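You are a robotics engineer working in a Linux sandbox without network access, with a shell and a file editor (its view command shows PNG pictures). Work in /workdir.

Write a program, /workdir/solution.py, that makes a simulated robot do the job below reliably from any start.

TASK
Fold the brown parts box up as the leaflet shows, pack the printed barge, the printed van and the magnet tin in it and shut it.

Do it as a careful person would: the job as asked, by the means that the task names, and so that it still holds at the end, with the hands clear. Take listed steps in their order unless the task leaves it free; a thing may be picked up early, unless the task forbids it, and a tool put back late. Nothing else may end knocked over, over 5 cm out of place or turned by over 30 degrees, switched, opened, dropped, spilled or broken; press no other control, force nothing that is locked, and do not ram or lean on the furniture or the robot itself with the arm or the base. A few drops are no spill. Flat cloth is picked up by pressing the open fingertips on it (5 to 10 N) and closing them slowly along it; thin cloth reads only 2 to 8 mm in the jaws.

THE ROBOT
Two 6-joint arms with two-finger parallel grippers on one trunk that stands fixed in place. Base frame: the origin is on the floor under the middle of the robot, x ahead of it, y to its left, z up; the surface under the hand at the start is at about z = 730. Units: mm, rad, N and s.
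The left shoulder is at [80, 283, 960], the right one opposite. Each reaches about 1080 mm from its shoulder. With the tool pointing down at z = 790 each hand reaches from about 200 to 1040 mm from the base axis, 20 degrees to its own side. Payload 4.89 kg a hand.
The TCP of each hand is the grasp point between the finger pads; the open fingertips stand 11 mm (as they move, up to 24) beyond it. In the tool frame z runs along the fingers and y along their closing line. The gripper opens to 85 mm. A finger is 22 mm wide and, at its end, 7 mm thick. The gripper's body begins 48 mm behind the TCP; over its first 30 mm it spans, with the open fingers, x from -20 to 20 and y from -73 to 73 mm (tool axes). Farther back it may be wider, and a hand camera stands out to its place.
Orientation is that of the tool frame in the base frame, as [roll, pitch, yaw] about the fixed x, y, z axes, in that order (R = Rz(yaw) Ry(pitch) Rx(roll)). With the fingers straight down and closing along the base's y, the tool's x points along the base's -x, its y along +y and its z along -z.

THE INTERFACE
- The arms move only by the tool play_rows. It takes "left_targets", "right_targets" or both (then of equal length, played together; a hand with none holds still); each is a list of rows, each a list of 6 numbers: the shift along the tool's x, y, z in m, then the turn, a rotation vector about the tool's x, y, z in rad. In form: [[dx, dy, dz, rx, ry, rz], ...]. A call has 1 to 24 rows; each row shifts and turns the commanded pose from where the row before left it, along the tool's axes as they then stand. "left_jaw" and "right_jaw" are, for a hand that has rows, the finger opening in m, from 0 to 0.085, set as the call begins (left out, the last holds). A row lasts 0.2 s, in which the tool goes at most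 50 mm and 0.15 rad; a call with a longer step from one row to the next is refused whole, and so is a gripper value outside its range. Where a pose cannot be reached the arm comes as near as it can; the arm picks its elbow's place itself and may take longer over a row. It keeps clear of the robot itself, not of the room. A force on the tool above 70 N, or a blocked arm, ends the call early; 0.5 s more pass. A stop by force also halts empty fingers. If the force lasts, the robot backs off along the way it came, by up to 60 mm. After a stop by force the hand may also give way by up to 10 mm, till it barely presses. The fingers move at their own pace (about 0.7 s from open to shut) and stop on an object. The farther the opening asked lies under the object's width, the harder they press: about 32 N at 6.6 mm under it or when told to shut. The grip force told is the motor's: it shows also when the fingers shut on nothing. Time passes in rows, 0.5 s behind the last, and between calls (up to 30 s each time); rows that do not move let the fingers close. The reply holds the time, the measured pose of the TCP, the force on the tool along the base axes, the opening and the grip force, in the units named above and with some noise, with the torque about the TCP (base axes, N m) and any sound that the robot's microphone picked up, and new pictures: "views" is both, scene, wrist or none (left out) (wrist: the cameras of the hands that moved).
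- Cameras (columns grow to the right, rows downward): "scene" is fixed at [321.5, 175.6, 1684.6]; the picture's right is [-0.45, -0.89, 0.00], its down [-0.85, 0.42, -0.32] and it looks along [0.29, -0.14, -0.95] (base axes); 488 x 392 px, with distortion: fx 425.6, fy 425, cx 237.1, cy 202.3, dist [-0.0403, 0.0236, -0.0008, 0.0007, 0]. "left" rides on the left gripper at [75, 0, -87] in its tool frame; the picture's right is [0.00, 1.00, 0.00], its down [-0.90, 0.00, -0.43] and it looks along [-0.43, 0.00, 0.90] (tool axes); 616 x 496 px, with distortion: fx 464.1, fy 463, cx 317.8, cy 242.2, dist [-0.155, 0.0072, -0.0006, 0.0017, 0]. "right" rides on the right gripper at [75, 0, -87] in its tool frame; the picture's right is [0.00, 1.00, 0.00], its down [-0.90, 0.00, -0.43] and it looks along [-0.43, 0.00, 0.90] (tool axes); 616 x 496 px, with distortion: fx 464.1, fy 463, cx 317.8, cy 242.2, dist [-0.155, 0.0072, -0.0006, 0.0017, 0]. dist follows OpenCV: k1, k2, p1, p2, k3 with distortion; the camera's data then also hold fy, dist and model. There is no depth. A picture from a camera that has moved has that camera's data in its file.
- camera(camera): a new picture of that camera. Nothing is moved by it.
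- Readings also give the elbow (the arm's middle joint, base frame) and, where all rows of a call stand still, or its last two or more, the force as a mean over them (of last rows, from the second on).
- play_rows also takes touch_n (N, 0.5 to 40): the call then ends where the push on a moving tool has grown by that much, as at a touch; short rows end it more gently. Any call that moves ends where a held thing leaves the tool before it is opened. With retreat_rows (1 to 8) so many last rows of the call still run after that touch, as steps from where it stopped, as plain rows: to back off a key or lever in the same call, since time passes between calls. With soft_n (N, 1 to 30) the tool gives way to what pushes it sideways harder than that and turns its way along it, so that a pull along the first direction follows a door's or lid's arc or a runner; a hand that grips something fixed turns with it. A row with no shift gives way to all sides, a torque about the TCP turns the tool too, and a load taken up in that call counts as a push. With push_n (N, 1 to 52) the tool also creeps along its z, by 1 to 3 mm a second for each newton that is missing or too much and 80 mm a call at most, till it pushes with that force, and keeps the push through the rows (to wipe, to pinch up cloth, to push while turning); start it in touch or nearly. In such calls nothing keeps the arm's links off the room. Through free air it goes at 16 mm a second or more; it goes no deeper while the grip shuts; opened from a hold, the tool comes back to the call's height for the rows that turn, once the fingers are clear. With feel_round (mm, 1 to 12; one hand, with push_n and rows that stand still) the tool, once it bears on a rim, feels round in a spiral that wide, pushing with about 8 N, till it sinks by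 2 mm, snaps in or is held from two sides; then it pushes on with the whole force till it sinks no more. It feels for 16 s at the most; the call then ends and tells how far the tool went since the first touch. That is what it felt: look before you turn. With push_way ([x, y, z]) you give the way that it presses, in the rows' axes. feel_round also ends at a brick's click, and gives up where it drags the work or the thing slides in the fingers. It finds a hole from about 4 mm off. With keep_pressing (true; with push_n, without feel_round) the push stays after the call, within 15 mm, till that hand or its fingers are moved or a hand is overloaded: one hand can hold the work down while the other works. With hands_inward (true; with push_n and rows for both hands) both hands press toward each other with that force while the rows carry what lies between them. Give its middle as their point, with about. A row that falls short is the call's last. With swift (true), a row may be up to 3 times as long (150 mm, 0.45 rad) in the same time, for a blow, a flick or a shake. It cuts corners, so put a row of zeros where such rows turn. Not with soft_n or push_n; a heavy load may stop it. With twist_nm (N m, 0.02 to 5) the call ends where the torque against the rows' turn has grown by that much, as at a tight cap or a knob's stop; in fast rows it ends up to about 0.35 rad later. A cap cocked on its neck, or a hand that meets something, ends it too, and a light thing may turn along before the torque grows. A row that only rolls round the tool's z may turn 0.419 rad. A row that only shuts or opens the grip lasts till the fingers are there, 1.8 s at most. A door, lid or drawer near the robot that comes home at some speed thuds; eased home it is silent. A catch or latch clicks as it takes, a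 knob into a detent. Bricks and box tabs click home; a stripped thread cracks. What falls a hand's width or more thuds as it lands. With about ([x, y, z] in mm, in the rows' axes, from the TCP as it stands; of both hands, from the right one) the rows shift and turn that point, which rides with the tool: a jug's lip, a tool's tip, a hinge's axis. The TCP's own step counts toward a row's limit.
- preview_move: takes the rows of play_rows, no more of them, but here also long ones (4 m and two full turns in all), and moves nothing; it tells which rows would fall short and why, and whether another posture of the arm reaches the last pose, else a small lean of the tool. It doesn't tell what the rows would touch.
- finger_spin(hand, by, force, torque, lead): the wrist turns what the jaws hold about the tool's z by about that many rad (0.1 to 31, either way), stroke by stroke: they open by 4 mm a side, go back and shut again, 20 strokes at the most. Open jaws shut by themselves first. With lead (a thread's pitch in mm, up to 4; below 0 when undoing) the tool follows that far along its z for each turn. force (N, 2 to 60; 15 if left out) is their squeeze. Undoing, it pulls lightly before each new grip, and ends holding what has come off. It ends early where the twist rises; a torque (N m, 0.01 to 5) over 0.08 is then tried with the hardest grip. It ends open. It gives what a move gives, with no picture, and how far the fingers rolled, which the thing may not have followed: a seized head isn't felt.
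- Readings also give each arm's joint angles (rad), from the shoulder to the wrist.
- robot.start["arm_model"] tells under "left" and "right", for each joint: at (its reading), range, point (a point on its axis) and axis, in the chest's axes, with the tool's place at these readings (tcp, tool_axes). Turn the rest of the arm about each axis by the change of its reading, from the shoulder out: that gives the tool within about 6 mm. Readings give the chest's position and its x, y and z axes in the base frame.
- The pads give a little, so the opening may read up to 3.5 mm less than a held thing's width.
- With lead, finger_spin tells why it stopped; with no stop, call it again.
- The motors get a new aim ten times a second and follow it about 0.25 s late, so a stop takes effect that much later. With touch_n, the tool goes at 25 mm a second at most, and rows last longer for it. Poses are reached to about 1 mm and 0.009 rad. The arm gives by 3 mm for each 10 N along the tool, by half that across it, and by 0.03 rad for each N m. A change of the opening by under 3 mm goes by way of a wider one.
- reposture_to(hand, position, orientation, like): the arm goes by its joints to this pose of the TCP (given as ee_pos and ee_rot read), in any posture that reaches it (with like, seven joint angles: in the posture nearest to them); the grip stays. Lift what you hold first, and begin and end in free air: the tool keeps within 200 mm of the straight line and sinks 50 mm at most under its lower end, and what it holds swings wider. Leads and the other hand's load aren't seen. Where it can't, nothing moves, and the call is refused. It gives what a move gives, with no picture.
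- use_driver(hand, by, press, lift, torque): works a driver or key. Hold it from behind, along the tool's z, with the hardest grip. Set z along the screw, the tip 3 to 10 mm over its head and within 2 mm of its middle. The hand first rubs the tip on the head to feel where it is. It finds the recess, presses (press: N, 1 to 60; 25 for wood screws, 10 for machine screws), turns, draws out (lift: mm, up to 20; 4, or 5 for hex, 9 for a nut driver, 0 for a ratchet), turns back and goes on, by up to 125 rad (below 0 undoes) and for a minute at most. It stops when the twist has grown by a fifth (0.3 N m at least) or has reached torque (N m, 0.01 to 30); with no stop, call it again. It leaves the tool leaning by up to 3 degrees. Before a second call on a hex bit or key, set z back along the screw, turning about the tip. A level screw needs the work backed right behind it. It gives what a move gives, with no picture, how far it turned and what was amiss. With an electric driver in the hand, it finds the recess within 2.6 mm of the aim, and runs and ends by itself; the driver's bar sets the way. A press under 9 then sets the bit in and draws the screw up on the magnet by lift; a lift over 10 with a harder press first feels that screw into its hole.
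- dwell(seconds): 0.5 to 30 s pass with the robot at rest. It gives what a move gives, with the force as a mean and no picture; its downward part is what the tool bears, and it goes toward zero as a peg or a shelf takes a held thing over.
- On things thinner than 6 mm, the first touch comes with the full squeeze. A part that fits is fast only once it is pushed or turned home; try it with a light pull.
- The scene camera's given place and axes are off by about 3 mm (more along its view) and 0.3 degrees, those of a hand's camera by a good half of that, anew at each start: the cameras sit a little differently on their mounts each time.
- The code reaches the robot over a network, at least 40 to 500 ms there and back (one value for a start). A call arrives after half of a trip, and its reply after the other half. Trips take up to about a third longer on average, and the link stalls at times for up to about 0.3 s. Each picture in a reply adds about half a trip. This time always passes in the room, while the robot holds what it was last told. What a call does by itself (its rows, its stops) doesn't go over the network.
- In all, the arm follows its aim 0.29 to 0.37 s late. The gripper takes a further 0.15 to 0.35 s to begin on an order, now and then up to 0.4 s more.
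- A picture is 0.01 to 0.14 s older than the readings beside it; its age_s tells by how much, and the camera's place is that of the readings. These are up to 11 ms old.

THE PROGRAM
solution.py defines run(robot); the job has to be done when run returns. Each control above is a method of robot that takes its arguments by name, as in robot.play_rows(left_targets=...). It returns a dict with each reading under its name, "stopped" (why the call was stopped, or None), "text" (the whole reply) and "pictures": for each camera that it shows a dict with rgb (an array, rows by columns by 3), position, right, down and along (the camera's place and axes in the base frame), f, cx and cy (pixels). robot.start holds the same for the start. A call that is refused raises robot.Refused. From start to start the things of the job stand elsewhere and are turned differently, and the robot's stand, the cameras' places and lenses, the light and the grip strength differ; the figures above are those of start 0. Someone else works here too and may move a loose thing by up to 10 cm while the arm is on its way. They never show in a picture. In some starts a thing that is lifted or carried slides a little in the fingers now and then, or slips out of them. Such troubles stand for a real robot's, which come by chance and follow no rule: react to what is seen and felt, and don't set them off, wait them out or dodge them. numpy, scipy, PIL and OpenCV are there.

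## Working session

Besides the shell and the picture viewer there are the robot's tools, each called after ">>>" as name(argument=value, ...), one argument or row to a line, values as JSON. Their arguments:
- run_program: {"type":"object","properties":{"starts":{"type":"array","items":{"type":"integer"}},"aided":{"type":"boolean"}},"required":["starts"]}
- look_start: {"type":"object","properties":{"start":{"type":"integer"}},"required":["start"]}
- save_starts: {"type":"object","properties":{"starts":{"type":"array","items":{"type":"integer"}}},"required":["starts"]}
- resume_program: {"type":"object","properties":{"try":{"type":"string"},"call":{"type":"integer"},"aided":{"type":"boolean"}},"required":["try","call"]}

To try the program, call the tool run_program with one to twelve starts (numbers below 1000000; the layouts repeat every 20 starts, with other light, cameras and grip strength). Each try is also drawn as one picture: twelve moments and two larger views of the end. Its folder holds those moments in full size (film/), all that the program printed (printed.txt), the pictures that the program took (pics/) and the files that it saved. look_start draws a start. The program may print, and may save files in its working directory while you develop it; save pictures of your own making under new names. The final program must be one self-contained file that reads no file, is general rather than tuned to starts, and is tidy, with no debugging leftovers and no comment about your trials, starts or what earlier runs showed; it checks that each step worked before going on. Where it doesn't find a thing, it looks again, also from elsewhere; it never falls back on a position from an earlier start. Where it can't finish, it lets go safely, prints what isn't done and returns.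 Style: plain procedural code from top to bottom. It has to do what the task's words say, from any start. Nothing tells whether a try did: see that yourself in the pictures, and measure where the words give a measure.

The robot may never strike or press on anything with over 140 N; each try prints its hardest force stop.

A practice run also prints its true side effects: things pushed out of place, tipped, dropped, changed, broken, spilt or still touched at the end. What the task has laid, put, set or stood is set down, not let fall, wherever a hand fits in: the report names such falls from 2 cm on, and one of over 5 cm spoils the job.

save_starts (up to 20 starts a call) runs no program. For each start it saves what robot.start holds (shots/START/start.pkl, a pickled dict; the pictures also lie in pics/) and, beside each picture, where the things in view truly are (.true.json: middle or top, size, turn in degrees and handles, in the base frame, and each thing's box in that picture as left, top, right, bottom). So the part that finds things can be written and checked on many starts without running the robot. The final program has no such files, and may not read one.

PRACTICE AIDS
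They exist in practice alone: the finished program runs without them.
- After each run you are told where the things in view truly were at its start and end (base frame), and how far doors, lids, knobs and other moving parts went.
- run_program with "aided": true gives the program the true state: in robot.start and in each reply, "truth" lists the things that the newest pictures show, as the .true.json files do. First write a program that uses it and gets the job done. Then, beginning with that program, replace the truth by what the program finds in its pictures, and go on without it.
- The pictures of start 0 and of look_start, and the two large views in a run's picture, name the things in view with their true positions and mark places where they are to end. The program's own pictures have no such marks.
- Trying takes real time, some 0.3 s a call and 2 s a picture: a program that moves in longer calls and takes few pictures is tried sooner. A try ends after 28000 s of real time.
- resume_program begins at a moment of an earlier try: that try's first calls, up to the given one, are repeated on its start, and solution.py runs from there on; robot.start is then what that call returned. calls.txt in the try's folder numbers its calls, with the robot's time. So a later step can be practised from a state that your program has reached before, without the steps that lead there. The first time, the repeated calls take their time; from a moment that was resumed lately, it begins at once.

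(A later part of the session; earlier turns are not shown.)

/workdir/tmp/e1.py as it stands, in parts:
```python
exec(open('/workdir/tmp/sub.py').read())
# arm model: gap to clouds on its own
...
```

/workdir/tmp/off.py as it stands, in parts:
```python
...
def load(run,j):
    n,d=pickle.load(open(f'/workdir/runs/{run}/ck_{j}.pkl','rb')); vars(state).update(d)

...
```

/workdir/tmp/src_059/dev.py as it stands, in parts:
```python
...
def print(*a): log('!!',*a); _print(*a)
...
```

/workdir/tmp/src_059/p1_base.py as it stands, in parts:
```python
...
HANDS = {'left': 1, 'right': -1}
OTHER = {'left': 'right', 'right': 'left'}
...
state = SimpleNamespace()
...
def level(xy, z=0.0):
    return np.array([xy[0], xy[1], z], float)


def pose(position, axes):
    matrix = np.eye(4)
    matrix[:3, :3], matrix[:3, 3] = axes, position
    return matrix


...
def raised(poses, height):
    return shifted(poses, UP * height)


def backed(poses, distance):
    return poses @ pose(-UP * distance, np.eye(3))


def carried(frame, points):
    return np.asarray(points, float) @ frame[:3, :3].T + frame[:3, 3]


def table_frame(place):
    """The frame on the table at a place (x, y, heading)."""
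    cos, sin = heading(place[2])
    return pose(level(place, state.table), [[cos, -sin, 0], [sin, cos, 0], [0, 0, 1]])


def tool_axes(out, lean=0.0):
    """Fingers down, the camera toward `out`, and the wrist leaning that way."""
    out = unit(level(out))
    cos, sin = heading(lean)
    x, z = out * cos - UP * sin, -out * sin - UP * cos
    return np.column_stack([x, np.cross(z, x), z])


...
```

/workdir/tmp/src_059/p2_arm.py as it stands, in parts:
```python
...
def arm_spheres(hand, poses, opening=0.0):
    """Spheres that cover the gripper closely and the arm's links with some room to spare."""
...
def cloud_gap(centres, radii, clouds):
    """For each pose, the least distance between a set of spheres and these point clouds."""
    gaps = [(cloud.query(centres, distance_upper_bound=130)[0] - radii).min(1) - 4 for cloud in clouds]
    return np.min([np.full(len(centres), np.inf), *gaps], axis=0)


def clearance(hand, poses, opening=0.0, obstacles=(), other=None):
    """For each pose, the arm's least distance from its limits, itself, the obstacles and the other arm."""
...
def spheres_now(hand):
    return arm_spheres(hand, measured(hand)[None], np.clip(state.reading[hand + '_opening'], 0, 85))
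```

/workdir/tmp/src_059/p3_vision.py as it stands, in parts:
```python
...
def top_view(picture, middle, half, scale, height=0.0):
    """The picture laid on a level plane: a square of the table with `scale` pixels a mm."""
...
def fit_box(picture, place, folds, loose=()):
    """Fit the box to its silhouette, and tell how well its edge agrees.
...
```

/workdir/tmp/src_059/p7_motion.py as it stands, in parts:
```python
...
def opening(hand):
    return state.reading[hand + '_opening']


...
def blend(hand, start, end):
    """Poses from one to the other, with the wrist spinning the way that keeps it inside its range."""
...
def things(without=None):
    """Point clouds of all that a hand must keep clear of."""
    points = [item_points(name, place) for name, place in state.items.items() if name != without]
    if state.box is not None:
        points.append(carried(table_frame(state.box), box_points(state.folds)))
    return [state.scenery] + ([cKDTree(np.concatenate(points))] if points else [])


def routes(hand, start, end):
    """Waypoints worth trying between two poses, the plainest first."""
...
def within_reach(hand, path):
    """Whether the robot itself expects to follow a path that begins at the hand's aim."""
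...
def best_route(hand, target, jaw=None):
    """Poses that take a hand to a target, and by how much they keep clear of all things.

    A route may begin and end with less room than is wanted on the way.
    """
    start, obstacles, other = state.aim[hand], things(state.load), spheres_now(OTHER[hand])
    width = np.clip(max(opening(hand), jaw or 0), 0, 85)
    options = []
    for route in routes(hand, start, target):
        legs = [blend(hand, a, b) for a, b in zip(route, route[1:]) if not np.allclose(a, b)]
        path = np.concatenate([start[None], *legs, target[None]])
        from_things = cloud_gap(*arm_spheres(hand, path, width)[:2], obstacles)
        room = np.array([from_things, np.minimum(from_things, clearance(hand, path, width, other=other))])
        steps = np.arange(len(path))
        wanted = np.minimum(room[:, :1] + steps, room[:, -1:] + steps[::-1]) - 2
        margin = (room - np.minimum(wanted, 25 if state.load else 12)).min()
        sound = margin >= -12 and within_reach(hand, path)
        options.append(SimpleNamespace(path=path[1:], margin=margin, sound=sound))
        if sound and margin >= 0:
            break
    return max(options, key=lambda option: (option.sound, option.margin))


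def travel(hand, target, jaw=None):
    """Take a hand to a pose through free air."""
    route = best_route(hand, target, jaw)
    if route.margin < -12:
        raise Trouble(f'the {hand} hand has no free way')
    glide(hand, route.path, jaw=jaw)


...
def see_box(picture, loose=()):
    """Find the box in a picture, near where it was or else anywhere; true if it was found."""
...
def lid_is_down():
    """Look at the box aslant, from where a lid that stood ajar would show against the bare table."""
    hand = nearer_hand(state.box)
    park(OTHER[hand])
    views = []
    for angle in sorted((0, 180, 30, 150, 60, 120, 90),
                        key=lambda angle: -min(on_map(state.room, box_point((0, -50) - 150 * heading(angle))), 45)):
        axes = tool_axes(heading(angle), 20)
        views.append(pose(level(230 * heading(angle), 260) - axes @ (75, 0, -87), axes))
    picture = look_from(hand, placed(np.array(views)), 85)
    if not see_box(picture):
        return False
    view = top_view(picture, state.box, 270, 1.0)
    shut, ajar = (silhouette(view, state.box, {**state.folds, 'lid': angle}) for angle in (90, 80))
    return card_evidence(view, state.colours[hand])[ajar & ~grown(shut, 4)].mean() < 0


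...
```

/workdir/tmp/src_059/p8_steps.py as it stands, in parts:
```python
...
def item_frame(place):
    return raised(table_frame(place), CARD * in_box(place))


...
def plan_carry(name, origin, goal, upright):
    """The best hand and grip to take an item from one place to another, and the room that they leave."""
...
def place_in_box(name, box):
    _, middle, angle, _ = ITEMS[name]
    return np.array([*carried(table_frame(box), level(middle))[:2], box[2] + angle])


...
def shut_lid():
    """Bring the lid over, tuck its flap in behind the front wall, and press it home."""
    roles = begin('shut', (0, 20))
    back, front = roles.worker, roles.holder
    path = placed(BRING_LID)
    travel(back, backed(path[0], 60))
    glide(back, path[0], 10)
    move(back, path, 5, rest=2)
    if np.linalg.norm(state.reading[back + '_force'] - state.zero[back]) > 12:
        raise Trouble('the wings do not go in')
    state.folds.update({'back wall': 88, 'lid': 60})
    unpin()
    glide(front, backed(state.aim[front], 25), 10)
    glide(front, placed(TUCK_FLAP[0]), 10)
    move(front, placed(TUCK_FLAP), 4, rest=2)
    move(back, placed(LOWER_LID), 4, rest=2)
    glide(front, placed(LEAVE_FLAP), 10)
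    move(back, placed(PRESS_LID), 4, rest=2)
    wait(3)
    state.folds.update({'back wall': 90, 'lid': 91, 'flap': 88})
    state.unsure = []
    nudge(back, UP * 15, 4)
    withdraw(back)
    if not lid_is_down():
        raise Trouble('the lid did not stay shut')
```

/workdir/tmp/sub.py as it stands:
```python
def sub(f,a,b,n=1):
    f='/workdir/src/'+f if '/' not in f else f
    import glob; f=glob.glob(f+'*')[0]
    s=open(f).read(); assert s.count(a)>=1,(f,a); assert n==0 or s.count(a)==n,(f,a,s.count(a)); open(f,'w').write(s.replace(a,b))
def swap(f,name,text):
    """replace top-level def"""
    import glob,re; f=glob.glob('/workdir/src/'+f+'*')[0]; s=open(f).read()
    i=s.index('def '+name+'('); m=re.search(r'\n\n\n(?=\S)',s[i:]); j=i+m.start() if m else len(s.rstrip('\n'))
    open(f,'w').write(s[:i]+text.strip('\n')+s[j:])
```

```bash
cd /workdir && cat src/p2*.py src/p6*.py; cat dev/s1.py
```

```text
# ----------------------------------------------------------------------------------- arm model

FINGER_SPHERES, HAND_SPHERES, UPPER_ARM_SPHERES = slice(5, 13), slice(0, 18), slice(-6, None)


def arm_joints(hand, poses):
    """The arm's joint points for each tool pose, and how many mm it is from the end of its reach."""
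    side = HANDS[hand]
    base = np.array([60.0, 420.0 * side, 960.0])
    along = poses[:, :3, 2]
    wrist = poses[:, :3, 3] - 242 * along
    offset = wrist - base
    radius = np.hypot(offset[:, 0], offset[:, 1])
    pan = np.arctan2(offset[:, 1], offset[:, 0]) + side * np.arcsin(np.minimum(134 / radius, 1))
    ahead = np.column_stack([np.cos(pan), np.sin(pan), 0 * pan])
    inward = side * np.cross(ahead, UP)
    link = side * unit(np.cross(inward, along))
    bend = wrist - 100 * link
    forward, upward = ((bend - base) * ahead).sum(1), bend[:, 2] - base[2]
    span = np.hypot(forward, upward)
    rise = np.arctan2(upward, forward) + np.arccos(
        np.clip((425 ** 2 + span ** 2 - 392 ** 2) / (850 * span), -1, 1))
    elbow = base + 425 * (ahead * np.cos(rise)[:, None] + UP * np.sin(rise)[:, None])
    spin = np.degrees(np.arctan2((link * poses[:, :3, 1]).sum(1), -(link * poses[:, :3, 0]).sum(1)))
    spare = np.min([800 - span, span - 158, radius - 190, 4 * (172 - abs(spin))], axis=0)
    return SimpleNamespace(base=base, inward=inward, elbow=elbow, bend=bend, wrist=wrist, link=link,
                           spin=spin, spare=spare)


def arm_spheres(hand, poses, opening=0.0):
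    """Spheres that cover the gripper closely and the arm's links with some room to spare."""
    finger = opening / 2
    gripper = [(0, 0, -60, 34), (0, 0, -100, 40), (0, 0, -140, 42), (78, 0, -94, 28), (-38, 0, -99, 24)]
    for side in (1, -1):
        gripper += [(0, side * (finger + 3), tip_depth(opening) - 11, 12), (0, side * (finger + 5), -8, 14),
                    (0, side * (14 + 0.9 * finger), -28, 19), (0, side * (42 + finger / 5), -58, 22)]
    gripper = np.array(gripper, float)
    centres = [np.einsum('nij,kj->nki', poses[:, :3, :3], gripper[:, :3]) + poses[:, None, :3, 3]]
    radii = [gripper[:, 3]]
    arm = arm_joints(hand, poses)
    along, inward = poses[:, :3, 2], arm.inward
    for start, end, count, radius in (
        (arm.wrist + 55 * along, arm.wrist - 20 * along, 3, 52),
        (arm.wrist - 50 * arm.link, arm.bend - 10 * arm.link, 2, 52),
        (arm.bend - 45 * inward, arm.bend - 145 * inward, 3, 52),
        (arm.bend - 127 * inward, arm.elbow + 7 * inward, 8, 52),
        (arm.elbow + 20 * inward, arm.elbow + 150 * inward, 3, 70),
        (arm.elbow + 138 * inward, arm.base + 138 * inward, 6, 80),
    ):
        centres.append(np.linspace(start, end, count, axis=1))
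        radii.append(np.full(count, radius))
    return np.concatenate(centres, 1), np.concatenate(radii), arm.spare


def least_gap(centres, radii, other_centres, other_radii):
    """For each pose, the least distance between two sets of spheres."""
    distances = np.linalg.norm(centres[:, :, None] - other_centres[:, None], axis=-1)
    return (distances - radii[:, None] - other_radii).min((1, 2))


def cloud_gap(centres, radii, clouds):
    """For each pose, the least distance between a set of spheres and these point clouds."""
    gaps = [(cloud.query(centres, distance_upper_bound=130)[0] - radii).min(1) - 4 for cloud in clouds]
    return np.min([np.full(len(centres), np.inf), *gaps], axis=0)


def clearance(hand, poses, opening=0.0, obstacles=(), other=None):
    """For each pose, the arm's least distance from its limits, itself, the obstacles and the other arm."""
    centres, radii, spare = arm_spheres(hand, np.reshape(poses, (-1, 4, 4)), opening)
    beyond_bar = np.maximum(centres[..., [0, 2]] - [160, 800], 0)
    gaps = [spare, (np.linalg.norm(beyond_bar, axis=-1) - radii).min(1), cloud_gap(centres, radii, obstacles),
            least_gap(centres[:, HAND_SPHERES], radii[HAND_SPHERES],
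                      centres[:, UPPER_ARM_SPHERES], radii[UPPER_ARM_SPHERES])]
    if other is not None:
        gaps.append(least_gap(centres, radii, *other[:2]))
    return np.min(gaps, axis=0)


def measured(hand):
    turn = Rotation.from_euler('xyz', state.reading[hand + '_ee_rot'])
    return pose(state.reading[hand + '_ee_pos'], turn.as_matrix())


def spheres_now(hand):
    return arm_spheres(hand, measured(hand)[None], np.clip(state.reading[hand + '_opening'], 0, 85))


# ------------------------------------------------------------------------------------ planning

def face_points(corners, spacing):
    """Points spread over a flat convex face."""
    rim = np.concatenate([np.linspace(a, b, int(np.linalg.norm(b - a) / spacing) + 2)
                          for a, b in zip(corners, np.roll(corners, 1, 0))])
    middle = corners.mean(0)
    rings = int(np.linalg.norm(corners - middle, axis=1).max() / spacing) + 2
    return np.linspace(rim, middle[None], rings).reshape(-1, 3)


def box_points(folds, spacing=14):
    return np.concatenate([face_points(faces[1], spacing) for faces in box_faces(folds).values()])


def item_points(name, place):
    length, width, height = ITEMS[name][0]
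    corners = np.array([(1, 1, 2), (1, -1, 2), (-1, -1, 2), (-1, 1, 2)]) * (length, width, height) / 2
    return carried(table_frame(place), face_points(corners, 10))


def wall_top_room(hand, way, frame):
    """The room that each of the holds on the front wall leaves while the other hand holds the inner wall."""
    holds = wall_top_holds(way)
    workers = [arm_spheres(OTHER[hand], (frame @ other)[None])
               for other in (at_inner_wall((-9, 2)), raised(astride_tab(way), 35))]
    return np.min([clearance(hand, frame @ poses, 0, [state.scenery], worker)
                   for poses in (raised(holds, -14), approach(holds)) for worker in workers], axis=0)


def cast(name, place):
    """The best worker, hold and way for a step with the box at this place, and the room they leave."""
    task, frame = STEPS[name], table_frame(place)
    options = []
    for worker in HANDS:
        holder = OTHER[worker]
        holding_room = np.minimum(*(clearance(holder, frame @ poses, 0, [state.scenery])
                                    for poses in (task.holds, approach(task.holds))))
        for way, poses in zip((1, -1), task.ways):
            working_room = clearance(worker, frame @ poses, 0, [state.scenery]).min()
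            if 'front' in name and working_room > -20:
                working_room = min(working_room, wall_top_room(holder, way, frame).max())
            for index, hold in enumerate(frame @ task.holds):
                room = min(working_room, holding_room[index])
                if room > -20:
                    room = min(room, clearance(worker, frame @ poses, other=arm_spheres(holder, hold[None])).min())
                options.append((min(room, 25) - 0.5 * index, room, worker, index, way))
    _, room, worker, index, way = max(options)
    return SimpleNamespace(room=room, worker=worker, holder=OTHER[worker], hold=task.holds[index], way=way)


def slide_path(place):
    """The places that the box passes on its way to this one, turning about the blank's middle."""
    ends = np.array([state.box, place])
    ends[:, :2] += [49 * heading(end[2] + 90) for end in ends]
    path = np.linspace(*ends, 9)
    path[:, :2] -= [49 * heading(between[2] + 90) for between in path]
    return path


def slide_frames(place):
    return np.array([table_frame(between) for between in slide_path(place)])


def must_tow():
    """Whether the box has to be moved by its front wall, for standing wings leave no room to press on it."""
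    return 'right wing' in state.folds


def tow_grip(place):
    """A hand and its grip on the front wall that can take the box to a place."""
    frames = slide_frames(place)
    for hand, grip in product(sorted(HANDS, key=lambda hand: -HANDS[hand] * state.box[1]), WALL_GRIPS):
        if clearance(hand, [*frames @ grip, *raised(frames @ grip, 70)], 40, [state.scenery]).min() > 3:
            return hand, grip
    return None


def slide_holds(place):
    """Where the hands press to slide the box there: one hand will do unless it has to turn."""
    frames = slide_frames(place)
    near_holds = [holding((0, -15, CARD + 2), heading(angle), 12) for angle in (-90, -45, -135, 0, 180)]
    far_holds = [holding((0, y, CARD + 2), heading(angle), 12)
                 for y, angle in product((190, 135, 92), (90, 45, 135, 0, 180))]
    for hand in sorted(HANDS, key=lambda hand: -HANDS[hand] * state.box[1]):
        for hold in near_holds:
            if clearance(hand, frames @ hold, 0, [state.scenery]).min() < 3:
                continue
            if place[2] == state.box[2]:
                return {hand: hold}
            for second in far_holds:
                borne = on_map(state.room, (frames @ second)[:, :3, 3]).min() > 10
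                if borne and all(
                        clearance(OTHER[hand], frame @ second, 0, [state.scenery],
                                  arm_spheres(hand, (frame @ hold)[None]))[0] > 3 for frame in frames[::2]):
                    return {hand: hold, OTHER[hand]: second}
    return None


def keep_out(names, place):
    """Where no item may lie while the box is brought to this place and these steps are done there."""
    low = []
    for name in names:
        centres, radii, _ = arm_spheres('left', np.concatenate(STEPS[name].ways))
        low.append(centres[centres[..., 2] - radii < 24])
    points = [carried(table_frame(place), np.concatenate(low))]
    if np.any(place != state.box):
        card = box_points(state.folds)
        points += [carried(table_frame(between), card) for between in slide_path(place)]
    return cKDTree(np.concatenate(points)[:, :2])


def in_the_way(zone, name, place, margin=20):
    return zone.query(item_points(name, place)[:, :2])[0].min() < margin


def best_place(names):
    """The place, as near as may be, where the table and the arms allow these steps."""
    outline = np.concatenate([faces[0] for faces in box_faces(state.folds).values()])
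    footing = np.array([level(point) for name in names for point in STEPS[name].footing]
                       + [(x, y, 0) for x in (-75, 75) for y in (-55, 55)])
    shifts = np.mgrid[-300:301:15, -300:301:15].reshape(2, -1).T
    travel, reluctance = np.linalg.norm(shifts, axis=1), 80 if state.packed else 20
    options = []
    for turn in (0, 20, -20, 40, -40, 60, -60, 80, -80):
        frame = table_frame(state.box + (0, 0, turn))
        room = on_map(state.room, shifts[:, None] + carried(frame, footing)[:, :2]).min(1)
        gap = on_map(state.gap, shifts[:, None] + carried(frame, outline)[:, :2]).min(1)
        cost = (0.2 * travel + reluctance * ((travel > 0) | (turn != 0)) + 25 * (turn != 0) + 0.5 * abs(turn)
                + 4 * np.maximum(12 - room, 0) + 4 * np.maximum(12 - gap, 0))
        options += [(cost[i], *shifts[i], turn) for i in np.flatnonzero((room > 0) & (gap > 0))]
    least, best = np.inf, None
    for cost, *change in sorted(options)[:1500]:
        if cost >= least:
            break
        place = state.box + change
        gaps = [on_map(state.gap, carried(table_frame(between), outline)).min() for between in slide_path(place)]
        cost += np.inf if min(gaps) < min(gaps[0], 5) else 0
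        cost += np.inf if 'lid' in names and not state.packed and packing_reach(place) < 10 else 0
        for name in names[::-1]:
            if cost < least:
                room = cast(name, place).room
                cost += np.inf if room < 0 else 6 * max(7 - room, 0)
        if cost < least:
            zone = keep_out(names, place)
            cost += 30 * sum(in_the_way(zone, *item) for item in state.items.items())
        if cost < least and (not any(change) or (tow_grip if must_tow() else slide_holds)(place)):
            least, best = cost, place
    if best is None:
        raise Trouble('there is no room on the table to go on')
    return best


def run(robot):
    robot=_R(robot); restore(robot,'/workdir/runs/059_start146/ck_j12.pkl')
    global move, glide
    _m=move
    def move(*a,**k):
        r=_m(*a,**k)
        import sys
        if sys._getframe(1).f_code.co_name=='shut_lid' or sys._getframe(2).f_code.co_name=='glide' and sys._getframe(3).f_code.co_name=='shut_lid': peek('right',True)
        return r
    try:
        make_room(['shut']); shut_lid()
    except Exception: log(_tb.format_exc())
```

```bash
cd /workdir && sed -n 542,580p runs/059_start135/log.txt | cut -c1-200; cat > tmp/f2.py <<'EOF'
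exec(open('/workdir/tmp/off.py').read())
load('059_start135','j10')
print(state.box,state.folds,state.items)
state.robot=SimpleNamespace(preview_move=lambda **k:{"text":""},Refused=KeyError)
def fake(aims,op):
    state.reading={}
    for h,P in aims.items():
        state.aim[h]=P; state.reading[h+'_ee_pos']=P[:3,3]; state.reading[h+'_ee_rot']=Rotation.from_matrix(P[:3,:3]).as_euler('xyz'); state.reading[h+'_opening']=op
def parkpose(hand):
    for x, y in ((310, 480), (230, 660), (110, 780)):
        spot = np.array([x, y * HANDS[hand]])
        if np.linalg.norm(spot - state.box[:2]) > 430: break
    return pose(level(spot, state.table + 320), tool_axes((60, 420 * HANDS[hand]) - spot))
fake({h:parkpose(h) for h in HANDS},40)
B=np.linalg.inv(table_frame(state.box))
org=np.r_[carried(table_frame(state.box),(185,99,0))[:2],state.items['barge'][2]]
state.items['barge']=org
c=plan_carry('barge',org,place_in_box('barge',state.box),True); print(c.hand,c.room)
T=item_frame(c.goal)@c.grip
S=raised(backed(item_frame(org)@c.grip,30),36)
fake({'left':S,'right':parkpose('right')},30.8)
state.load='barge'
print(B@S,B@T)
hand='left'; target=raised(T,64)
obstacles, other = things(state.load), spheres_now(OTHER[hand]); width=30.8
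for k,route in enumerate(routes(hand,S,target)):
    legs = [blend(hand, a, b) for a, b in zip(route, route[1:]) if not np.allclose(a, b)]
    path = np.concatenate([S[None], *legs, target[None]])
    ft = cloud_gap(*arm_spheres(hand, path, width)[:2], obstacles)
    fs = cloud_gap(*arm_spheres(hand, path, width)[:2], obstacles[:1])
    cl = clearance(hand, path, width, other=other)
    room = np.array([ft, np.minimum(ft, cl)])
    steps = np.arange(len(path))
    wanted = np.minimum(room[:, :1] + steps, room[:, -1:] + steps[::-1]) - 2
    m=(room - np.minimum(wanted, 25)).min(1)
    print(k,len(route),m, 'things min',ft.min().round(),ft[[0,-1]],'scenery',fs.min().round(),'cl min',cl.min().round(),cl[[0,-1]])
    if k in(0,5,6): print(ft.round(),cl.round())
EOF
python3 tmp/f2.py
```

```text
== CHECKPOINT j10 call 497
499 1312s retreat<glide<travel r [212.8 -11.  137.5] F[ 0.3  0.8 -1. ] op85.1 
500 CAM right pick<shift_item<put_aside bw=48 fw=89 iw=89 l=28 lf=50 rbe=88 rfe=90 rlw=97 rs=91 wt=90
   ITEMS ['barge'] barge (array([-2.2, -2. ]), 0)
501 1315s retreat<glide<pick r [213.7  -7.   88. ] F[ 0.   0.7 -0.2] op52.8 
502 1318s pick<shift_item<put_aside r [212.9  -8.3  25.6] F[ 0.1  0.5 -0.6] op52.8 
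503 1321s pick<shift_item<put_aside r [212.9  -8.2  25.5] F[0.7 0.3 0.4] op30.4 
504 1324s retreat<glide<pick r [213.4  -8.6  91.5] F[ 0.4  0.1 -0.2] op30.4 
506 1326s retreat<glide<travel r [184.5  91.9  90.5] F[-0.4  1.1 -1.4] op30.4 
507 1330s set_down<shift_item<put_aside r [182.5  94.5  25.7] F[-0.1  1.1  1.1] op30.4 stopped in row 18 (right hand): the force on the tool changed by as much as was asked; the commanded pose now 
508 1332s set_down<shift_item<put_aside r [182.5  94.5  25.8] F[0.3 0.1 0.1] op39.2 
509 1335s retreat<set_down<shift_item r [182.6  94.2 105.4] F[-0.4  0.1  0.7] op39.2 
511 1343s retreat<glide<travel r [-214.9 -398.7  321.1] F[-0.3 -0.3 -0.2] op39.2 
512 1344s retreat<glide<travel r [-215.  -398.6  321.2] F[ 0.4  0.2 -0.2] op39.2 
514 1350s retreat<glide<travel l [170.2 122.8 143.7] F[-0.5 -0.5  0.2] op85.0 
515 1351s retreat<glide<travel l [183.5  91.9 135.8] F[-0.9 -0.3  0.1] op85.0 
516 CAM left pick<shift_item<pack_next bw=48 fw=89 iw=89 llw=96 l=28 lf=50 rbe=88 rfe=90 rlw=97 rs=91 wt=90
   ITEMS ['barge'] barge (array([-1.2, -1. ]), 0)
517 1354s retreat<glide<pick l [186.4  97.5  88.5] F[-0.3  0.3  0.8] op53.0 
518 1357s pick<shift_item<pack_next l [183.1  95.4  27.3] F[-0.1  0.3 -0.3] op53.0 
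519 1360s pick<shift_item<pack_next l [183.   95.3  27.4] F[-0.6  0.9  0.6] op30.8 
520 1362s retreat<glide<pick l [183.2  95.1  93.4] F[ 0.3 -0.2  0.5] op30.8 
522 1364s retreat<glide<travel l [184.1  95.4  91.4] F[-0.2  0.2 -0.8] op30.8 
523 1368s set_down<shift_item<pack_next l [185.4  97.1  27.3] F[0.2 0.3 1.5] op30.8 stopped in row 18 (left hand): the force on the tool changed by as much as was asked; the commanded pose now l
524 1371s set_down<shift_item<pack_next l [185.4  97.1  27.3] F[-0.2  0.7 -0.4] op40.5 
525 1374s retreat<set_down<shift_item l [186.   97.5 106.2] F[-0.2  0.1 -0.2] op40.5 
!! pack: the left hand has no free way
526 1376s let_go l [186.   97.5 106.2] F[ 0.5 -0.2 -0.4] op54.4 
527 1378s retreat<let_go l [184.3  98.8 187.1] F[-0.6  0.   1.7] op54.4  left hand out of reach, approached as far as the arm can: row 9 (row 9: joint 3 at its end (1 is at the shoulder); short by 10.
529 1384s retreat<glide<travel l [-145.2  845.1  311.8] F[-0.3  0.3 -0.6] op54.4 
530 1386s retreat<glide<travel l [-157.6  876.7  317.2] F[ 0.5  0.4 -0.2] op54.4 
531 CAM scene look_again 
   fit 0.67 [ 370.3 -404.8  352.4] {} 0.5s
   SEE scene True  err [2.3 2.2] -0.6
533 1391s retreat<glide<travel r [ 29.8  44.2 270. ] F[ 0.2  0.4 -0.9] op84.6 
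534 CAM right look_from<look_down<inspect bw=48 fw=89 iw=89 lbe=88 llw=96 l=28 lf=50 rbe=88 rlw=97 rs=91 wt=90
   fit 0.93 [ 366.9 -407.6  353.2] {} 0.5s
   SEE right True  err [-1.1 -0.6] 0.2
   ITEMS ['van', 'barge', 'tin'] van (array([-0.8, -2.3]), 0) barge (array([-4.8, -3.3]), 3) tin (array([-2.1,  5.4]), -3)
[ 367.5 -407.6  353.5] {'right side': 91, 'right front ear': 89, 'right back ear': 89, 'left side': 91, 'left front ear': 89, 'left back ear': 89, 'front wall': 89, 'wall top': 86, 'inner wall': 93, 'right wing': 96, 'left wing': 96, 'flap': 51, 'lid': np.float64(29.200000000000003), 'back wall': 47} {'van': array([ 391.5, -428.6,  174. ]), 'barge': array([ 575.8, -441. ,   36. ]), 'tin': array([ 343.4, -624.3,  102. ])}
left -9.061475025152692
[[ -0.7  -0.7   0.  185. ]
 [ -0.7   0.7   0.   99. ]
 [  0.    0.   -1.   93.1]
 [  0.    0.    0.    1. ]] [[  0.    1.    0.  -40. ]
 [  1.   -0.    0.    4. ]
 [  0.    0.   -1.   30.1]
 [  0.    0.    0.    1. ]]
0 2 [-14.3 -11.2] things min -17.0 [ 52.1 -10.8] scenery 93.0 cl min -14.0 [ -0. -14.]
[ 52.  38.  26.  15.   8.   4.   1.  -3.  -7. -10. -12. -17. -15. -17. -17. -16. -17. -17. -16. -14. -11. -11.] [ -0.   4.   7.  10.  13.  16.  19.  22.  24.  27.  29.  31.  33.  34.  36.  37.  28.  18.   7.  -4. -14. -14.]
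1 3 [   1.  -125.6] things min -11.0 [ 52.1 -10.8] scenery 85.0 cl min -135.0 [ -0. -14.]
2 3 [   1.  -134.1] things min -11.0 [ 52.1 -10.8] scenery 93.0 cl min -143.0 [ -0. -14.]
3 3 [ -7.5 -92.5] things min -11.0 [ 52.1 -10.8] scenery 93.0 cl min -103.0 [ -0. -14.]
4 3 [ -2.  -60.9] things min -11.0 [ 52.1 -10.8] scenery 93.0 cl min -69.0 [ -0. -14.]
5 4 [ -5.1 -12.2] things min -11.0 [ 52.1 -10.8] scenery 93.0 cl min -25.0 [ -0. -14.]
[ 52.  57.  64.  54.  44.  36.  31.  28.  22.  15.  10.   1.  -5.  -4.   2.   5.  11.  19.  19.  19.  19.  20.  21.   4. -11. -11.] [ -0.  -3.  -6.  -2.   1.   5.   8.  11.  13.  16.  19.  21.  23.  25.  27.  28.  30.  31.  20.   9.  -3. -14. -25. -21. -14. -14.]
6 4 [  1.  -30.3] things min -11.0 [ 52.1 -10.8] scenery 93.0 cl min -41.0 [ -0. -14.]
[ 52.  62.  75.  84.  95.  87.  78.  70.  63.  56.  50.  43.  38.  33.  32.  32.  35.  40.  45.  51.  56.  63.  69.  75.  81.  70.  47.  17. -11. -11.] [ -0.  -5. -11. -18. -26. -23. -20. -16. -13. -10.  -8.  -5.  -3.  -0.   2.   4.   5.   7.   8.   7.  -3. -13. -22. -32. -41. -34. -26. -24. -14. -14.]
7 4 [  1.  -60.9] things min -11.0 [ 52.1 -10.8] scenery 93.0 cl min -65.0 [ -0. -14.]
8 4 [  1.  -15.2] things min -11.0 [ 52.1 -10.8] scenery 93.0 cl min -27.0 [ -0. -14.]
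9 6 [  1.  -30.3] things min -11.0 [ 52.1 -10.8] scenery 93.0 cl min -41.0 [ -0. -14.]
10 5 [  1.  -15.2] things min -11.0 [ 52.1 -10.8] scenery 93.0 cl min -27.0 [ -0. -14.]
11 6 [  1.  -64.8] things min -11.0 [ 52.1 -10.8] scenery 93.0 cl min -73.0 [ -0. -14.]
12 5 [  1.  -64.5] things min -11.0 [ 52.1 -10.8] scenery 93.0 cl min -73.0 [ -0. -14.]
13 6 [   1.  -108.4] things min -11.0 [ 52.1 -10.8] scenery 93.0 cl min -116.0 [ -0. -14.]
14 5 [ -17.8 -107.2] things min -11.0 [ 52.1 -10.8] scenery 93.0 cl min -114.0 [ -0. -14.]
15 6 [  1.  -35.8] things min -11.0 [ 52.1 -10.8] scenery 93.0 cl min -46.0 [ -0. -14.]
16 5 [ -4.1 -33.3] things min -11.0 [ 52.1 -10.8] scenery 93.0 cl min -42.0 [ -0. -14.]
17 6 [  1.  -30.3] things min -11.0 [ 52.1 -10.8] scenery 93.0 cl min -41.0 [ -0. -14.]
18 5 [ -2.8 -15.2] things min -11.0 [ 52.1 -10.8] scenery 93.0 cl min -27.0 [ -0. -14.]
19 6 [  1.  -30.3] things min -11.0 [ 52.1 -10.8] scenery 57.0 cl min -41.0 [ -0. -14.]
20 5 [  1.  -15.2] things min -11.0 [ 52.1 -10.8] scenery 57.0 cl min -27.0 [ -0. -14.]
21 6 [  1.  -60.9] things min -11.0 [ 52.1 -10.8] scenery 93.0 cl min -65.0 [ -0. -14.]
22 5 [  1.  -20.8] things min -11.0 [ 52.1 -10.8] scenery 93.0 cl min -32.0 [ -0. -14.]
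23 6 [  1.  -93.5] things min -11.0 [ 52.1 -10.8] scenery 93.0 cl min -98.0 [ -0. -14.]
24 5 [  1.  -87.9] things min -11.0 [ 52.1 -10.8] scenery 93.0 cl min -95.0 [ -0. -14.]
25 6 [   1.  -126.6] things min -11.0 [ 52.1 -10.8] scenery 93.0 cl min -127.0 [ -0. -14.]
26 5 [   1.  -124.6] things min -11.0 [ 52.1 -10.8] scenery 93.0 cl min -127.0 [ -0. -14.]
27 6 [  1.  -60.9] things min -11.0 [ 52.1 -10.8] scenery 93.0 cl min -65.0 [ -0. -14.]
28 5 [  1. -36.] things min -11.0 [ 52.1 -10.8] scenery 93.0 cl min -45.0 [ -0. -14.]
29 6 [  1.  -60.9] things min -11.0 [ 52.1 -10.8] scenery 93.0 cl min -65.0 [ -0. -14.]
30 5 [  1.  -15.9] things min -11.0 [ 52.1 -10.8] scenery 93.0 cl min -27.0 [ -0. -14.]
31 6 [  1.  -60.9] things min -11.0 [ 52.1 -10.8] scenery 93.0 cl min -65.0 [ -0. -14.]
32 5 [  1.  -46.9] things min -11.0 [ 52.1 -10.8] scenery 93.0 cl min -40.0 [ -0. -14.]
```

View /workdir/runs/059_start135/film.png

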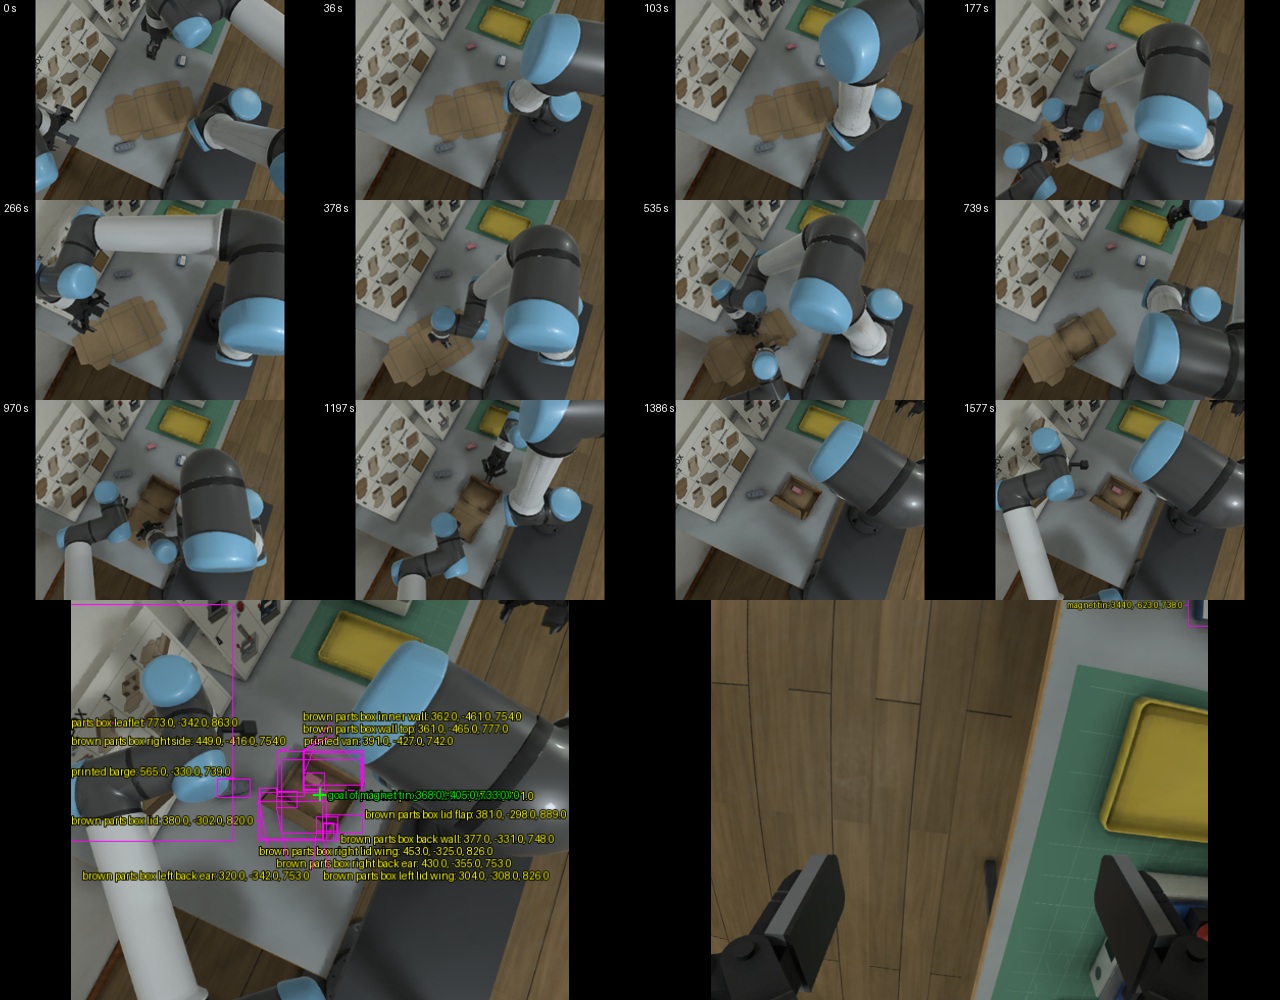

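```bash
cd /workdir && cat > tmp/e9.py <<'EOF'
exec(open('/workdir/tmp/sub.py').read())
sub('p7',"""    width = np.clip(max(opening(hand), jaw or 0), 0, 85)
    options = []""","""    width = np.clip(max(opening(hand), jaw or 0), 0, 85)
    ample, least = (25, -20) if state.load else (12, -12)
    options = []""")
sub('p7',"""        margin = (room - np.minimum(wanted, 25 if state.load else 12)).min()
        sound = margin >= -12 and within_reach(hand, path)
        options.append(SimpleNamespace(path=path[1:], margin=margin, sound=sound))""",
"""        margin = (room - np.minimum(wanted, ample)).min()
        sound = margin >= least and within_reach(hand, path)
        options.append(SimpleNamespace(path=path[1:], margin=margin, free=margin >= least, sound=sound))""")
sub('p7',"    if route.margin < -12:\n","    if not route.free:\n")
sub('p7',"""    if not see_box(picture):
        return False
    view = top_view(picture, state.box, 270, 1.0)""","""    if not see_box(picture) or fit_box(picture, state.box, state.folds).agreement < 0.78:
        return False
    view = top_view(picture, state.box, 270, 1.0)""")
sub('p8',"""    if not lid_is_down():
        raise""","""    if not lid_is_down():
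        state.folds.update({'back wall': 47, 'lid': 27, 'flap': 51})
        raise""")
EOF
python3 tmp/e9.py; cat tmp/sh1.py; grep -n "CHECKPOINT j12" -A60 runs/059_start146/log.txt | cut -c1-200 | head -70
```

```text
import glob,re,numpy as np
np.set_printoptions(suppress=True,precision=1,linewidth=200)
for f in sorted(glob.glob('/workdir/runs/05[679]_*/log.txt')):
    L=open(f).read().split('\n'); rows=[]; pre=''
    for i,l in enumerate(L):
        if 'CAM' in l and 'begin<shut_lid' in l:
            rows=[]; pre=' '.join(w for w in l.split() if w.split('=')[0] in('llw','rlw','ls','rs','lf'))
            s=[x for x in L[i:i+5] if 'SEE' in x][0]; p=[x for x in L[i:i+5] if 'fit' in x][0]
            a=np.radians(float(p[p.find('[')+1:p.find(']')].split()[2]))
            try: e=np.array(s[s.find('[')+1:s.find(']')].split(),float); e=(e[0]*np.cos(a)+e[1]*np.sin(a),-e[0]*np.sin(a)+e[1]*np.cos(a),float(s.split()[-1]))
            except: e=(0,0,0)
        m=re.match(r'\d+ \d+s shut_lid \w \[(.*?)\] F\[(.*?)\]',l)
        if m: rows.append((np.array(m.group(1).split(),float),np.array(m.group(2).split(),float)))
        if 'CAM' in l and 'lid_is_down' in l and len(rows)>=4:
            fit=[x.split()[1] for x in L[i:i+4] if x.startswith('   fit')]
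            print(f[14:27],np.array(e),'tuck%.1f'%rows[-4][1][1],'low',rows[-3][1],'press',rows[-2][1],'z%.0f'%rows[-2][0][2],' '.join(w for w in l.split() if w.split('=')[0] in('llw','rlw','l','bw','lf')),'|',pre,fit); rows=[]
463:== CHECKPOINT j12 call 411
464-   PLACE [ 611.2 -153.6  336.8] [0. 0. 0.] 0s
465-413 979s retreat<glide<travel r [  -0.6 -100.   134.6] F[ 0.1 -0.5  0. ] op0.0 
466-414 981s retreat<glide<travel r [  -1.6 -104.3  129. ] F[0.7 0.7 0. ] op0.0 
467-415 984s pin<begin<shut_lid r [  1.2 -68.3  78.6] F[ 0.7 -1.   0.2] op0.0 
468-416 985s pin<begin<shut_lid r [  1.4 -68.5  71.5] F[-4.6  0.3 26.1] op0.0 
469-418 992s retreat<glide<travel l [-55.8  63.6 240.3] F[ 0.9 -0.4 -0.5] op0.1 
470-419 994s retreat<glide<travel l [ -3.6  19.6 232.1] F[-0.3  0.4  0.5] op0.1 
471-420 CAM left look_from<begin<shut_lid bw=46 fw=89 iw=87 lbe=87 lfe=90 ls=91 lf=49 rbe=86 rfe=90 rs=90 wt=92
472-   fit 0.90 [ 612.8 -152.5  336.9] {} 0.6s
473-   SEE left True  err [0.8 2.5] -0.1
474-424 999s retreat<glide<travel l [  1.2 159.3 113.5] F[-0.4  1.   0.9] op0.1 
475-425 1002s retreat<glide<shut_lid l [  0.9 132.6  62.4] F[-0.6  0.1  0.4] op0.1 
476-426 1007s shut_lid l [ 1.1 38.1 98.6] F[0.1 0.8 0.3] op0.1 
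477-427 1008s shut_lid l [ -0.   34.  100.6] F[0.5 1.4 1. ] op0.1 
478-428 1010s retreat<unpin<shut_lid r [ -0.4 -69.9  86.6] F[-0.5  0.2 -0.1] op0.0 
479-429 1012s retreat<glide<shut_lid r [  0.6 -87.6 102.9] F[ 0.1 -0.1 -0.9] op0.0 
480-430 1014s retreat<glide<shut_lid r [ -0.1 -98.6 107.8] F[ 0.1 -0.5 -0.4] op0.0 
481-431 1018s shut_lid r [ -1.1 -60.6  74.1] F[-0.2 -2.6  0.3] op0.0 
482-432 1021s shut_lid l [ 1.1 26.3 86.9] F[-0.6  2.9  7.6] op0.1 
483-433 1024s retreat<glide<shut_lid r [  -0.  -119.1  106. ] F[-0.7  0.3 -0.6] op0.0 
484-434 1026s shut_lid l [ 0.5 17.9 77.4] F[-2.1  2.4  7.3] op0.1 
485-435 1029s wait<shut_lid l [ 0.6 17.5 77.4] F[0.3 2.5 5.7] op0.1 r [  -0.1 -119.   106. ] F[-0.3 -0.5  0. ] op0.0 
486-436 1031s shut_lid l [ 0.5 16.  91.1] F[-1.2  1.2  1.4] op0.1 
487-437 1033s retreat<withdraw<shut_lid l [ -1.1  15.8 160.6] F[ 0.1 -0.8 -0.1] op0.1 
488-439 1039s retreat<glide<travel l [-500.6  439.4  311.3] F[-0.  -0.8 -0.8] op0.1 
489-440 1040s retreat<glide<travel l [-525.3  460.6  318.8] F[-0.5 -0.1  0.7] op0.1 
490-442 1046s retreat<glide<travel r [-116.6  -13.7  191. ] F[ 0.4 -0.6  1.3] op85.1 
491-443 1048s retreat<glide<travel r [-128.8   -0.3  202.2] F[0.7 0.4 0.3] op85.1 
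492-444 CAM right look_from<lid_is_down<g bw=52 fw=89 iw=87 lbe=87 lfe=90 llw=94 ls=91 l=48 lf=48 rlw=96 wt=92
493-   fit 0.42 [ 611.  -158.9  333.8] {} 0.4s
494-   fit 0.63 [ 609.1 -160.9  335.8] {} 0.3s
495-   SEE right True  err [-0.9  2.1] -1.2
496-   LID True
497-== CHECKPOINT j13 call 444
498-446 1054s retreat<glide<travel r [-146.2 -411.7  324. ] F[-0.8  0.5  0.6] op85.1 
499-== CHECKPOINT j14 call 446
500-447 CAM scene  
```

>>> resume_program(
  try="059_start146",
  call=411,
  aided=true,
)

```text
start 146: the program ran to its end; ended at 1044 s after 41 calls; force stops 0; side effects: none; picture: runs/060_start146/film.png
truly, at the start (base frame, mm): brown parts box middle [600.0, -71.0, 731.0], turned -22.0 degrees; printed barge middle [479.0, 138.0, 739.0], turned 132.0 degrees; brown parts box inside top [601.0, -69.0, 733.0], turned -22.0 degrees; printed van middle [800.0, -114.0, 739.0], turned -150.0 degrees; magnet tin middle [759.0, -343.0, 738.0], turned -76.0 degrees; brown parts box lid flap middle [690.0, 149.0, 731.0], turned to 0.0 degrees (shut 90.0, open 0.0); parts box leaflet middle [860.0, 228.0, 863.0], turned -46.0 degrees; brown parts box lid middle [662.0, 80.0, 731.0], turned to -0.0 degrees (shut 90.0, open 0.0); brown parts box left lid wing middle [576.0, 118.0, 731.0], turned to 0.0 degrees (shut 90.0, open 0.0); brown parts box right lid wing middle [749.0, 48.0, 731.0], turned to 0.0 degrees (shut 90.0, open 0.0); brown parts box back wall middle [632.0, 7.0, 731.0], turned to -0.0 degrees (shut 90.0, open 0.0); brown parts box left back ear middle [536.0, 46.0, 731.0], turned to 0.0 degrees (shut 90.0, open 0.0); brown parts box right back ear middle [728.0, -33.0, 731.0], turned to 0.0 degrees (shut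 90.0, open 0.0); brown parts box inner wall middle [549.0, -196.0, 731.0], turned to 0.0 degrees (shut 90.0, open 0.0); brown parts box wall top middle [559.0, -173.0, 731.0], turned to -0.0 degrees (shut 90.0, open 0.0); brown parts box left side middle [504.0, -31.0, 731.0], turned to 0.0 degrees (shut 90.0, open 0.0)
truly, at the end (base frame, mm): brown parts box middle [609.0, -161.0, 731.0], turned -23.0 degrees; printed barge middle [574.0, -143.0, 742.0], turned 67.0 degrees; brown parts box inside top [610.0, -159.0, 733.0], turned -23.0 degrees; printed van middle [628.0, -187.0, 742.0], turned 157.0 degrees; magnet tin middle [645.0, -149.0, 741.0], turned -24.0 degrees; brown parts box left lid wing middle [564.0, -73.0, 822.0], turned to 94.0 degrees (shut 90.0, open 0.0); brown parts box lid flap middle [631.0, -110.0, 888.0], turned to 47.4 degrees (shut 90.0, open 0.0); brown parts box lid middle [641.0, -87.0, 823.0], turned to 48.1 degrees (shut 90.0, open 0.0); brown parts box left side middle [535.0, -129.0, 754.0], turned to 90.6 degrees (shut 90.0, open 0.0); brown parts box left back ear middle [581.0, -85.0, 754.0], turned to 87.4 degrees (shut 90.0, open 0.0); brown parts box wall top middle [587.0, -215.0, 776.0], turned to 92.4 degrees (shut 90.0, open 0.0); brown parts box inner wall middle [588.0, -211.0, 754.0], turned to 86.7 degrees (shut 90.0, open 0.0); brown parts box front wall middle [585.0, -218.0, 754.0], turned to 89.4 degrees (shut 90.0, open 0.0); brown parts box back wall middle [639.0, -91.0, 749.0], turned to 51.6 degrees (shut 90.0, open 0.0); brown parts box right lid wing middle [704.0, -132.0, 822.0], turned to 96.1 degrees (shut 90.0, open 0.0); brown parts box right back ear middle [684.0, -128.0, 754.0], turned to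 86.8 degrees (shut 90.0, open 0.0)
truly, parts that move: brown parts box lid flap turns from 90 (shut) to 0 (open) degrees: 0 at the start, 0 to 114.5 on the way, 47.4 at the end; brown parts box lid turns from 90 (shut) to 0 (open) degrees: -0 at the start, -0.2 to 84 on the way, 48.1 at the end; brown parts box left lid wing turns from 90 (shut) to 0 (open) degrees: 0 at the start, 0 to 164.8 on the way, 94 at the end; brown parts box right lid wing turns from 90 (shut) to 0 (open) degrees: 0 at the start, 0 to 168.3 on the way, 96.1 at the end; brown parts box back wall turns from 90 (shut) to 0 (open) degrees: -0 at the start, -0.5 to 90.6 on the way, 51.6 at the end; brown parts box left back ear turns from 90 (shut) to 0 (open) degrees: 0 at the start, -31.4 to 161.7 on the way, 87.4 at the end; brown parts box right back ear turns from 90 (shut) to 0 (open) degrees: 0 at the start, -66.8 to 158 on the way, 86.8 at the end; brown parts box inner wall turns from 90 (shut) to 0 (open) degrees: 0 at the start, 0 to 136.1 on the way, 86.7 at the end
```

```bash
cd /workdir; cut -c1-220 runs/060_start146/log.txt | head -70; ls runs/060_start146/pics; grep -n "ample\|0.78" src/p7*.py; grep -n "'flap': 51" src/p8*.py
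```

```text
   PLACE [ 611.2 -153.6  336.8] [0. 0. 0.] 0s
413 975s retreat<glide<travel r [  -0.4 -100.1  135. ] F[ 0.4  0.5 -0.3] op0.2 
414 976s retreat<glide<travel r [  -1.2 -104.3  129.2] F[0.7 0.4 0.6] op0.2 
415 979s pin<begin<shut_lid r [  1.7 -69.5  77.4] F[-0.3  0.3 -0.6] op0.2 
416 981s pin<begin<shut_lid r [  1.4 -69.9  71.7] F[-3.9 -0.1 26.3] op0.2 
418 987s retreat<glide<travel l [-55.5  63.7 240.7] F[ 0.8 -0.6  0.4] op0.1 
419 990s retreat<glide<travel l [ -3.3  19.6 232.2] F[-0.2  0.7 -0.4] op0.1 
420 CAM left look_from<begin<shut_lid bw=46 fw=89 iw=87 lbe=87 lfe=90 ls=91 lf=49 rbe=86 rfe=90 rs=90 wt=92
   fit 0.92 [ 612.9 -152.2  337.1] {} 0.3s
   SEE left True  err [0.9 2.8] 0.1
424 995s retreat<glide<travel l [  2.4 159.9 114. ] F[ 0.5  0.  -0.2] op0.1 
425 997s retreat<glide<shut_lid l [  1.  133.3  61.9] F[-0.   0.1  0.2] op0.1 
426 CAM right retreat<glide<shut_lid bw=46 fw=90 iw=87 lfe=90 llw=94 l=26 lf=49 rbe=86 rfe=90 rlw=96 wt=92
427 1003s shut_lid l [ 1.2 37.  98.2] F[0.4 1.6 0.8] op0.1 
428 1004s shut_lid l [ -0.   33.  100.5] F[0.1 1.6 0.7] op0.1 
429 CAM right shut_lid bw=91 fw=90 iw=87 lfe=90 llw=94 l=51 lf=49 rbe=90 rfe=90 rlw=96 wt=92
430 1005s retreat<unpin<shut_lid r [ -0.8 -70.8  85.7] F[ 0.6 -0.3  1. ] op0.2 
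431 1007s retreat<glide<shut_lid r [  0.4 -88.8 102.6] F[-0.7  1.3  0.3] op0.2 
432 CAM right retreat<glide<shut_lid bw=90 fw=89 iw=87 lbe=90 llw=94 l=51 lf=49 rbe=90 rfe=90 rlw=96 wt=92
433 1010s retreat<glide<shut_lid r [  0.1 -98.2 107.6] F[-0.   0.9  0. ] op0.2 
434 CAM right retreat<glide<shut_lid bw=90 fw=89 iw=87 lbe=90 llw=94 l=51 lf=49 rbe=90 rfe=90 rlw=96 wt=92
435 1014s shut_lid r [ -1.1 -60.8  74.1] F[ 2.2 -3.5  0.5] op0.2 
436 CAM right shut_lid bw=90 fw=89 iw=87 lfe=90 llw=94 l=51 lf=95 rbe=90 rfe=90 rlw=96 wt=92
437 1017s shut_lid l [ 1.4 26.2 87.5] F[-0.3  3.   7.9] op0.1 
438 CAM right shut_lid bw=91 fw=89 iw=87 lfe=90 llw=94 l=67 lf=114 rbe=90 rfe=90 rlw=96 wt=92
439 1020s retreat<glide<shut_lid r [  -0.4 -118.7  106.3] F[ 0.3 -0.3  0. ] op0.2 
440 CAM right retreat<glide<shut_lid bw=90 fw=89 iw=87 lbe=90 llw=94 ls=91 l=73 lf=60 rbe=90 rlw=96 wt=92
441 1022s shut_lid l [ 0.2 17.3 77.6] F[-0.3  1.9  5.7] op0.1 
442 CAM right shut_lid bw=91 fw=89 iw=87 lbe=90 llw=94 ls=91 l=84 lf=42 rbe=90 rlw=96 wt=92
443 1025s wait<shut_lid l [ 0.1 17.  77.6] F[-0.6  3.   5.2] op0.1 r [  -0.5 -118.8  106.3] F[ 0.6 -0.7  0.8] op0.2 
444 1027s shut_lid l [ 1.1 16.1 90.8] F[-0.3  0.5  0.4] op0.1 
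445 1029s retreat<withdraw<shut_lid l [ -0.5  14.  160.5] F[0.3 0.4 0.2] op0.1 
447 1034s retreat<glide<travel l [-496.7  444.   311.9] F[ 0.2 -1.4  0.2] op0.1 
448 1036s retreat<glide<travel l [-521.2  464.6  319.6] F[-0.8  0.2  0.4] op0.1 
450 1042s retreat<glide<travel r [-116.9  -13.6  191.3] F[-0.2  0.7 -0.6] op85.3 
451 1044s retreat<glide<travel r [-129.3   -0.4  202.5] F[-0.7  0.3 -0.4] op85.3 
452 CAM right look_from<lid_is_down<g bw=52 fw=89 iw=87 lbe=87 lfe=90 llw=94 ls=91 l=48 lf=47 rlw=96 wt=92
   fit 0.52 [ 609.8 -157.8  335. ] {} 0.2s
   fit 0.63 [ 609.8 -158.6  336.1] {} 0.1s
   SEE right True  err [0.8 2.4] -1.0
   LID True
466_right.json
466_right.png
475_left.json
475_left.png
482_right.json
482_right.png
485_right.json
485_right.png
488_right.json
488_right.png
490_right.json
490_right.png
492_right.json
492_right.png
494_right.json
494_right.png
496_right.json
496_right.png
498_right.json
498_right.png
508_right.json
508_right.png
167:    ample, least = (25, -20) if state.load else (12, -12)
176:        margin = (room - np.minimum(wanted, ample)).min()
335:    if not see_box(picture) or fit_box(picture, state.box, state.folds).agreement < 0.78:
642:        state.folds.update({'back wall': 47, 'lid': 27, 'flap': 51})
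```

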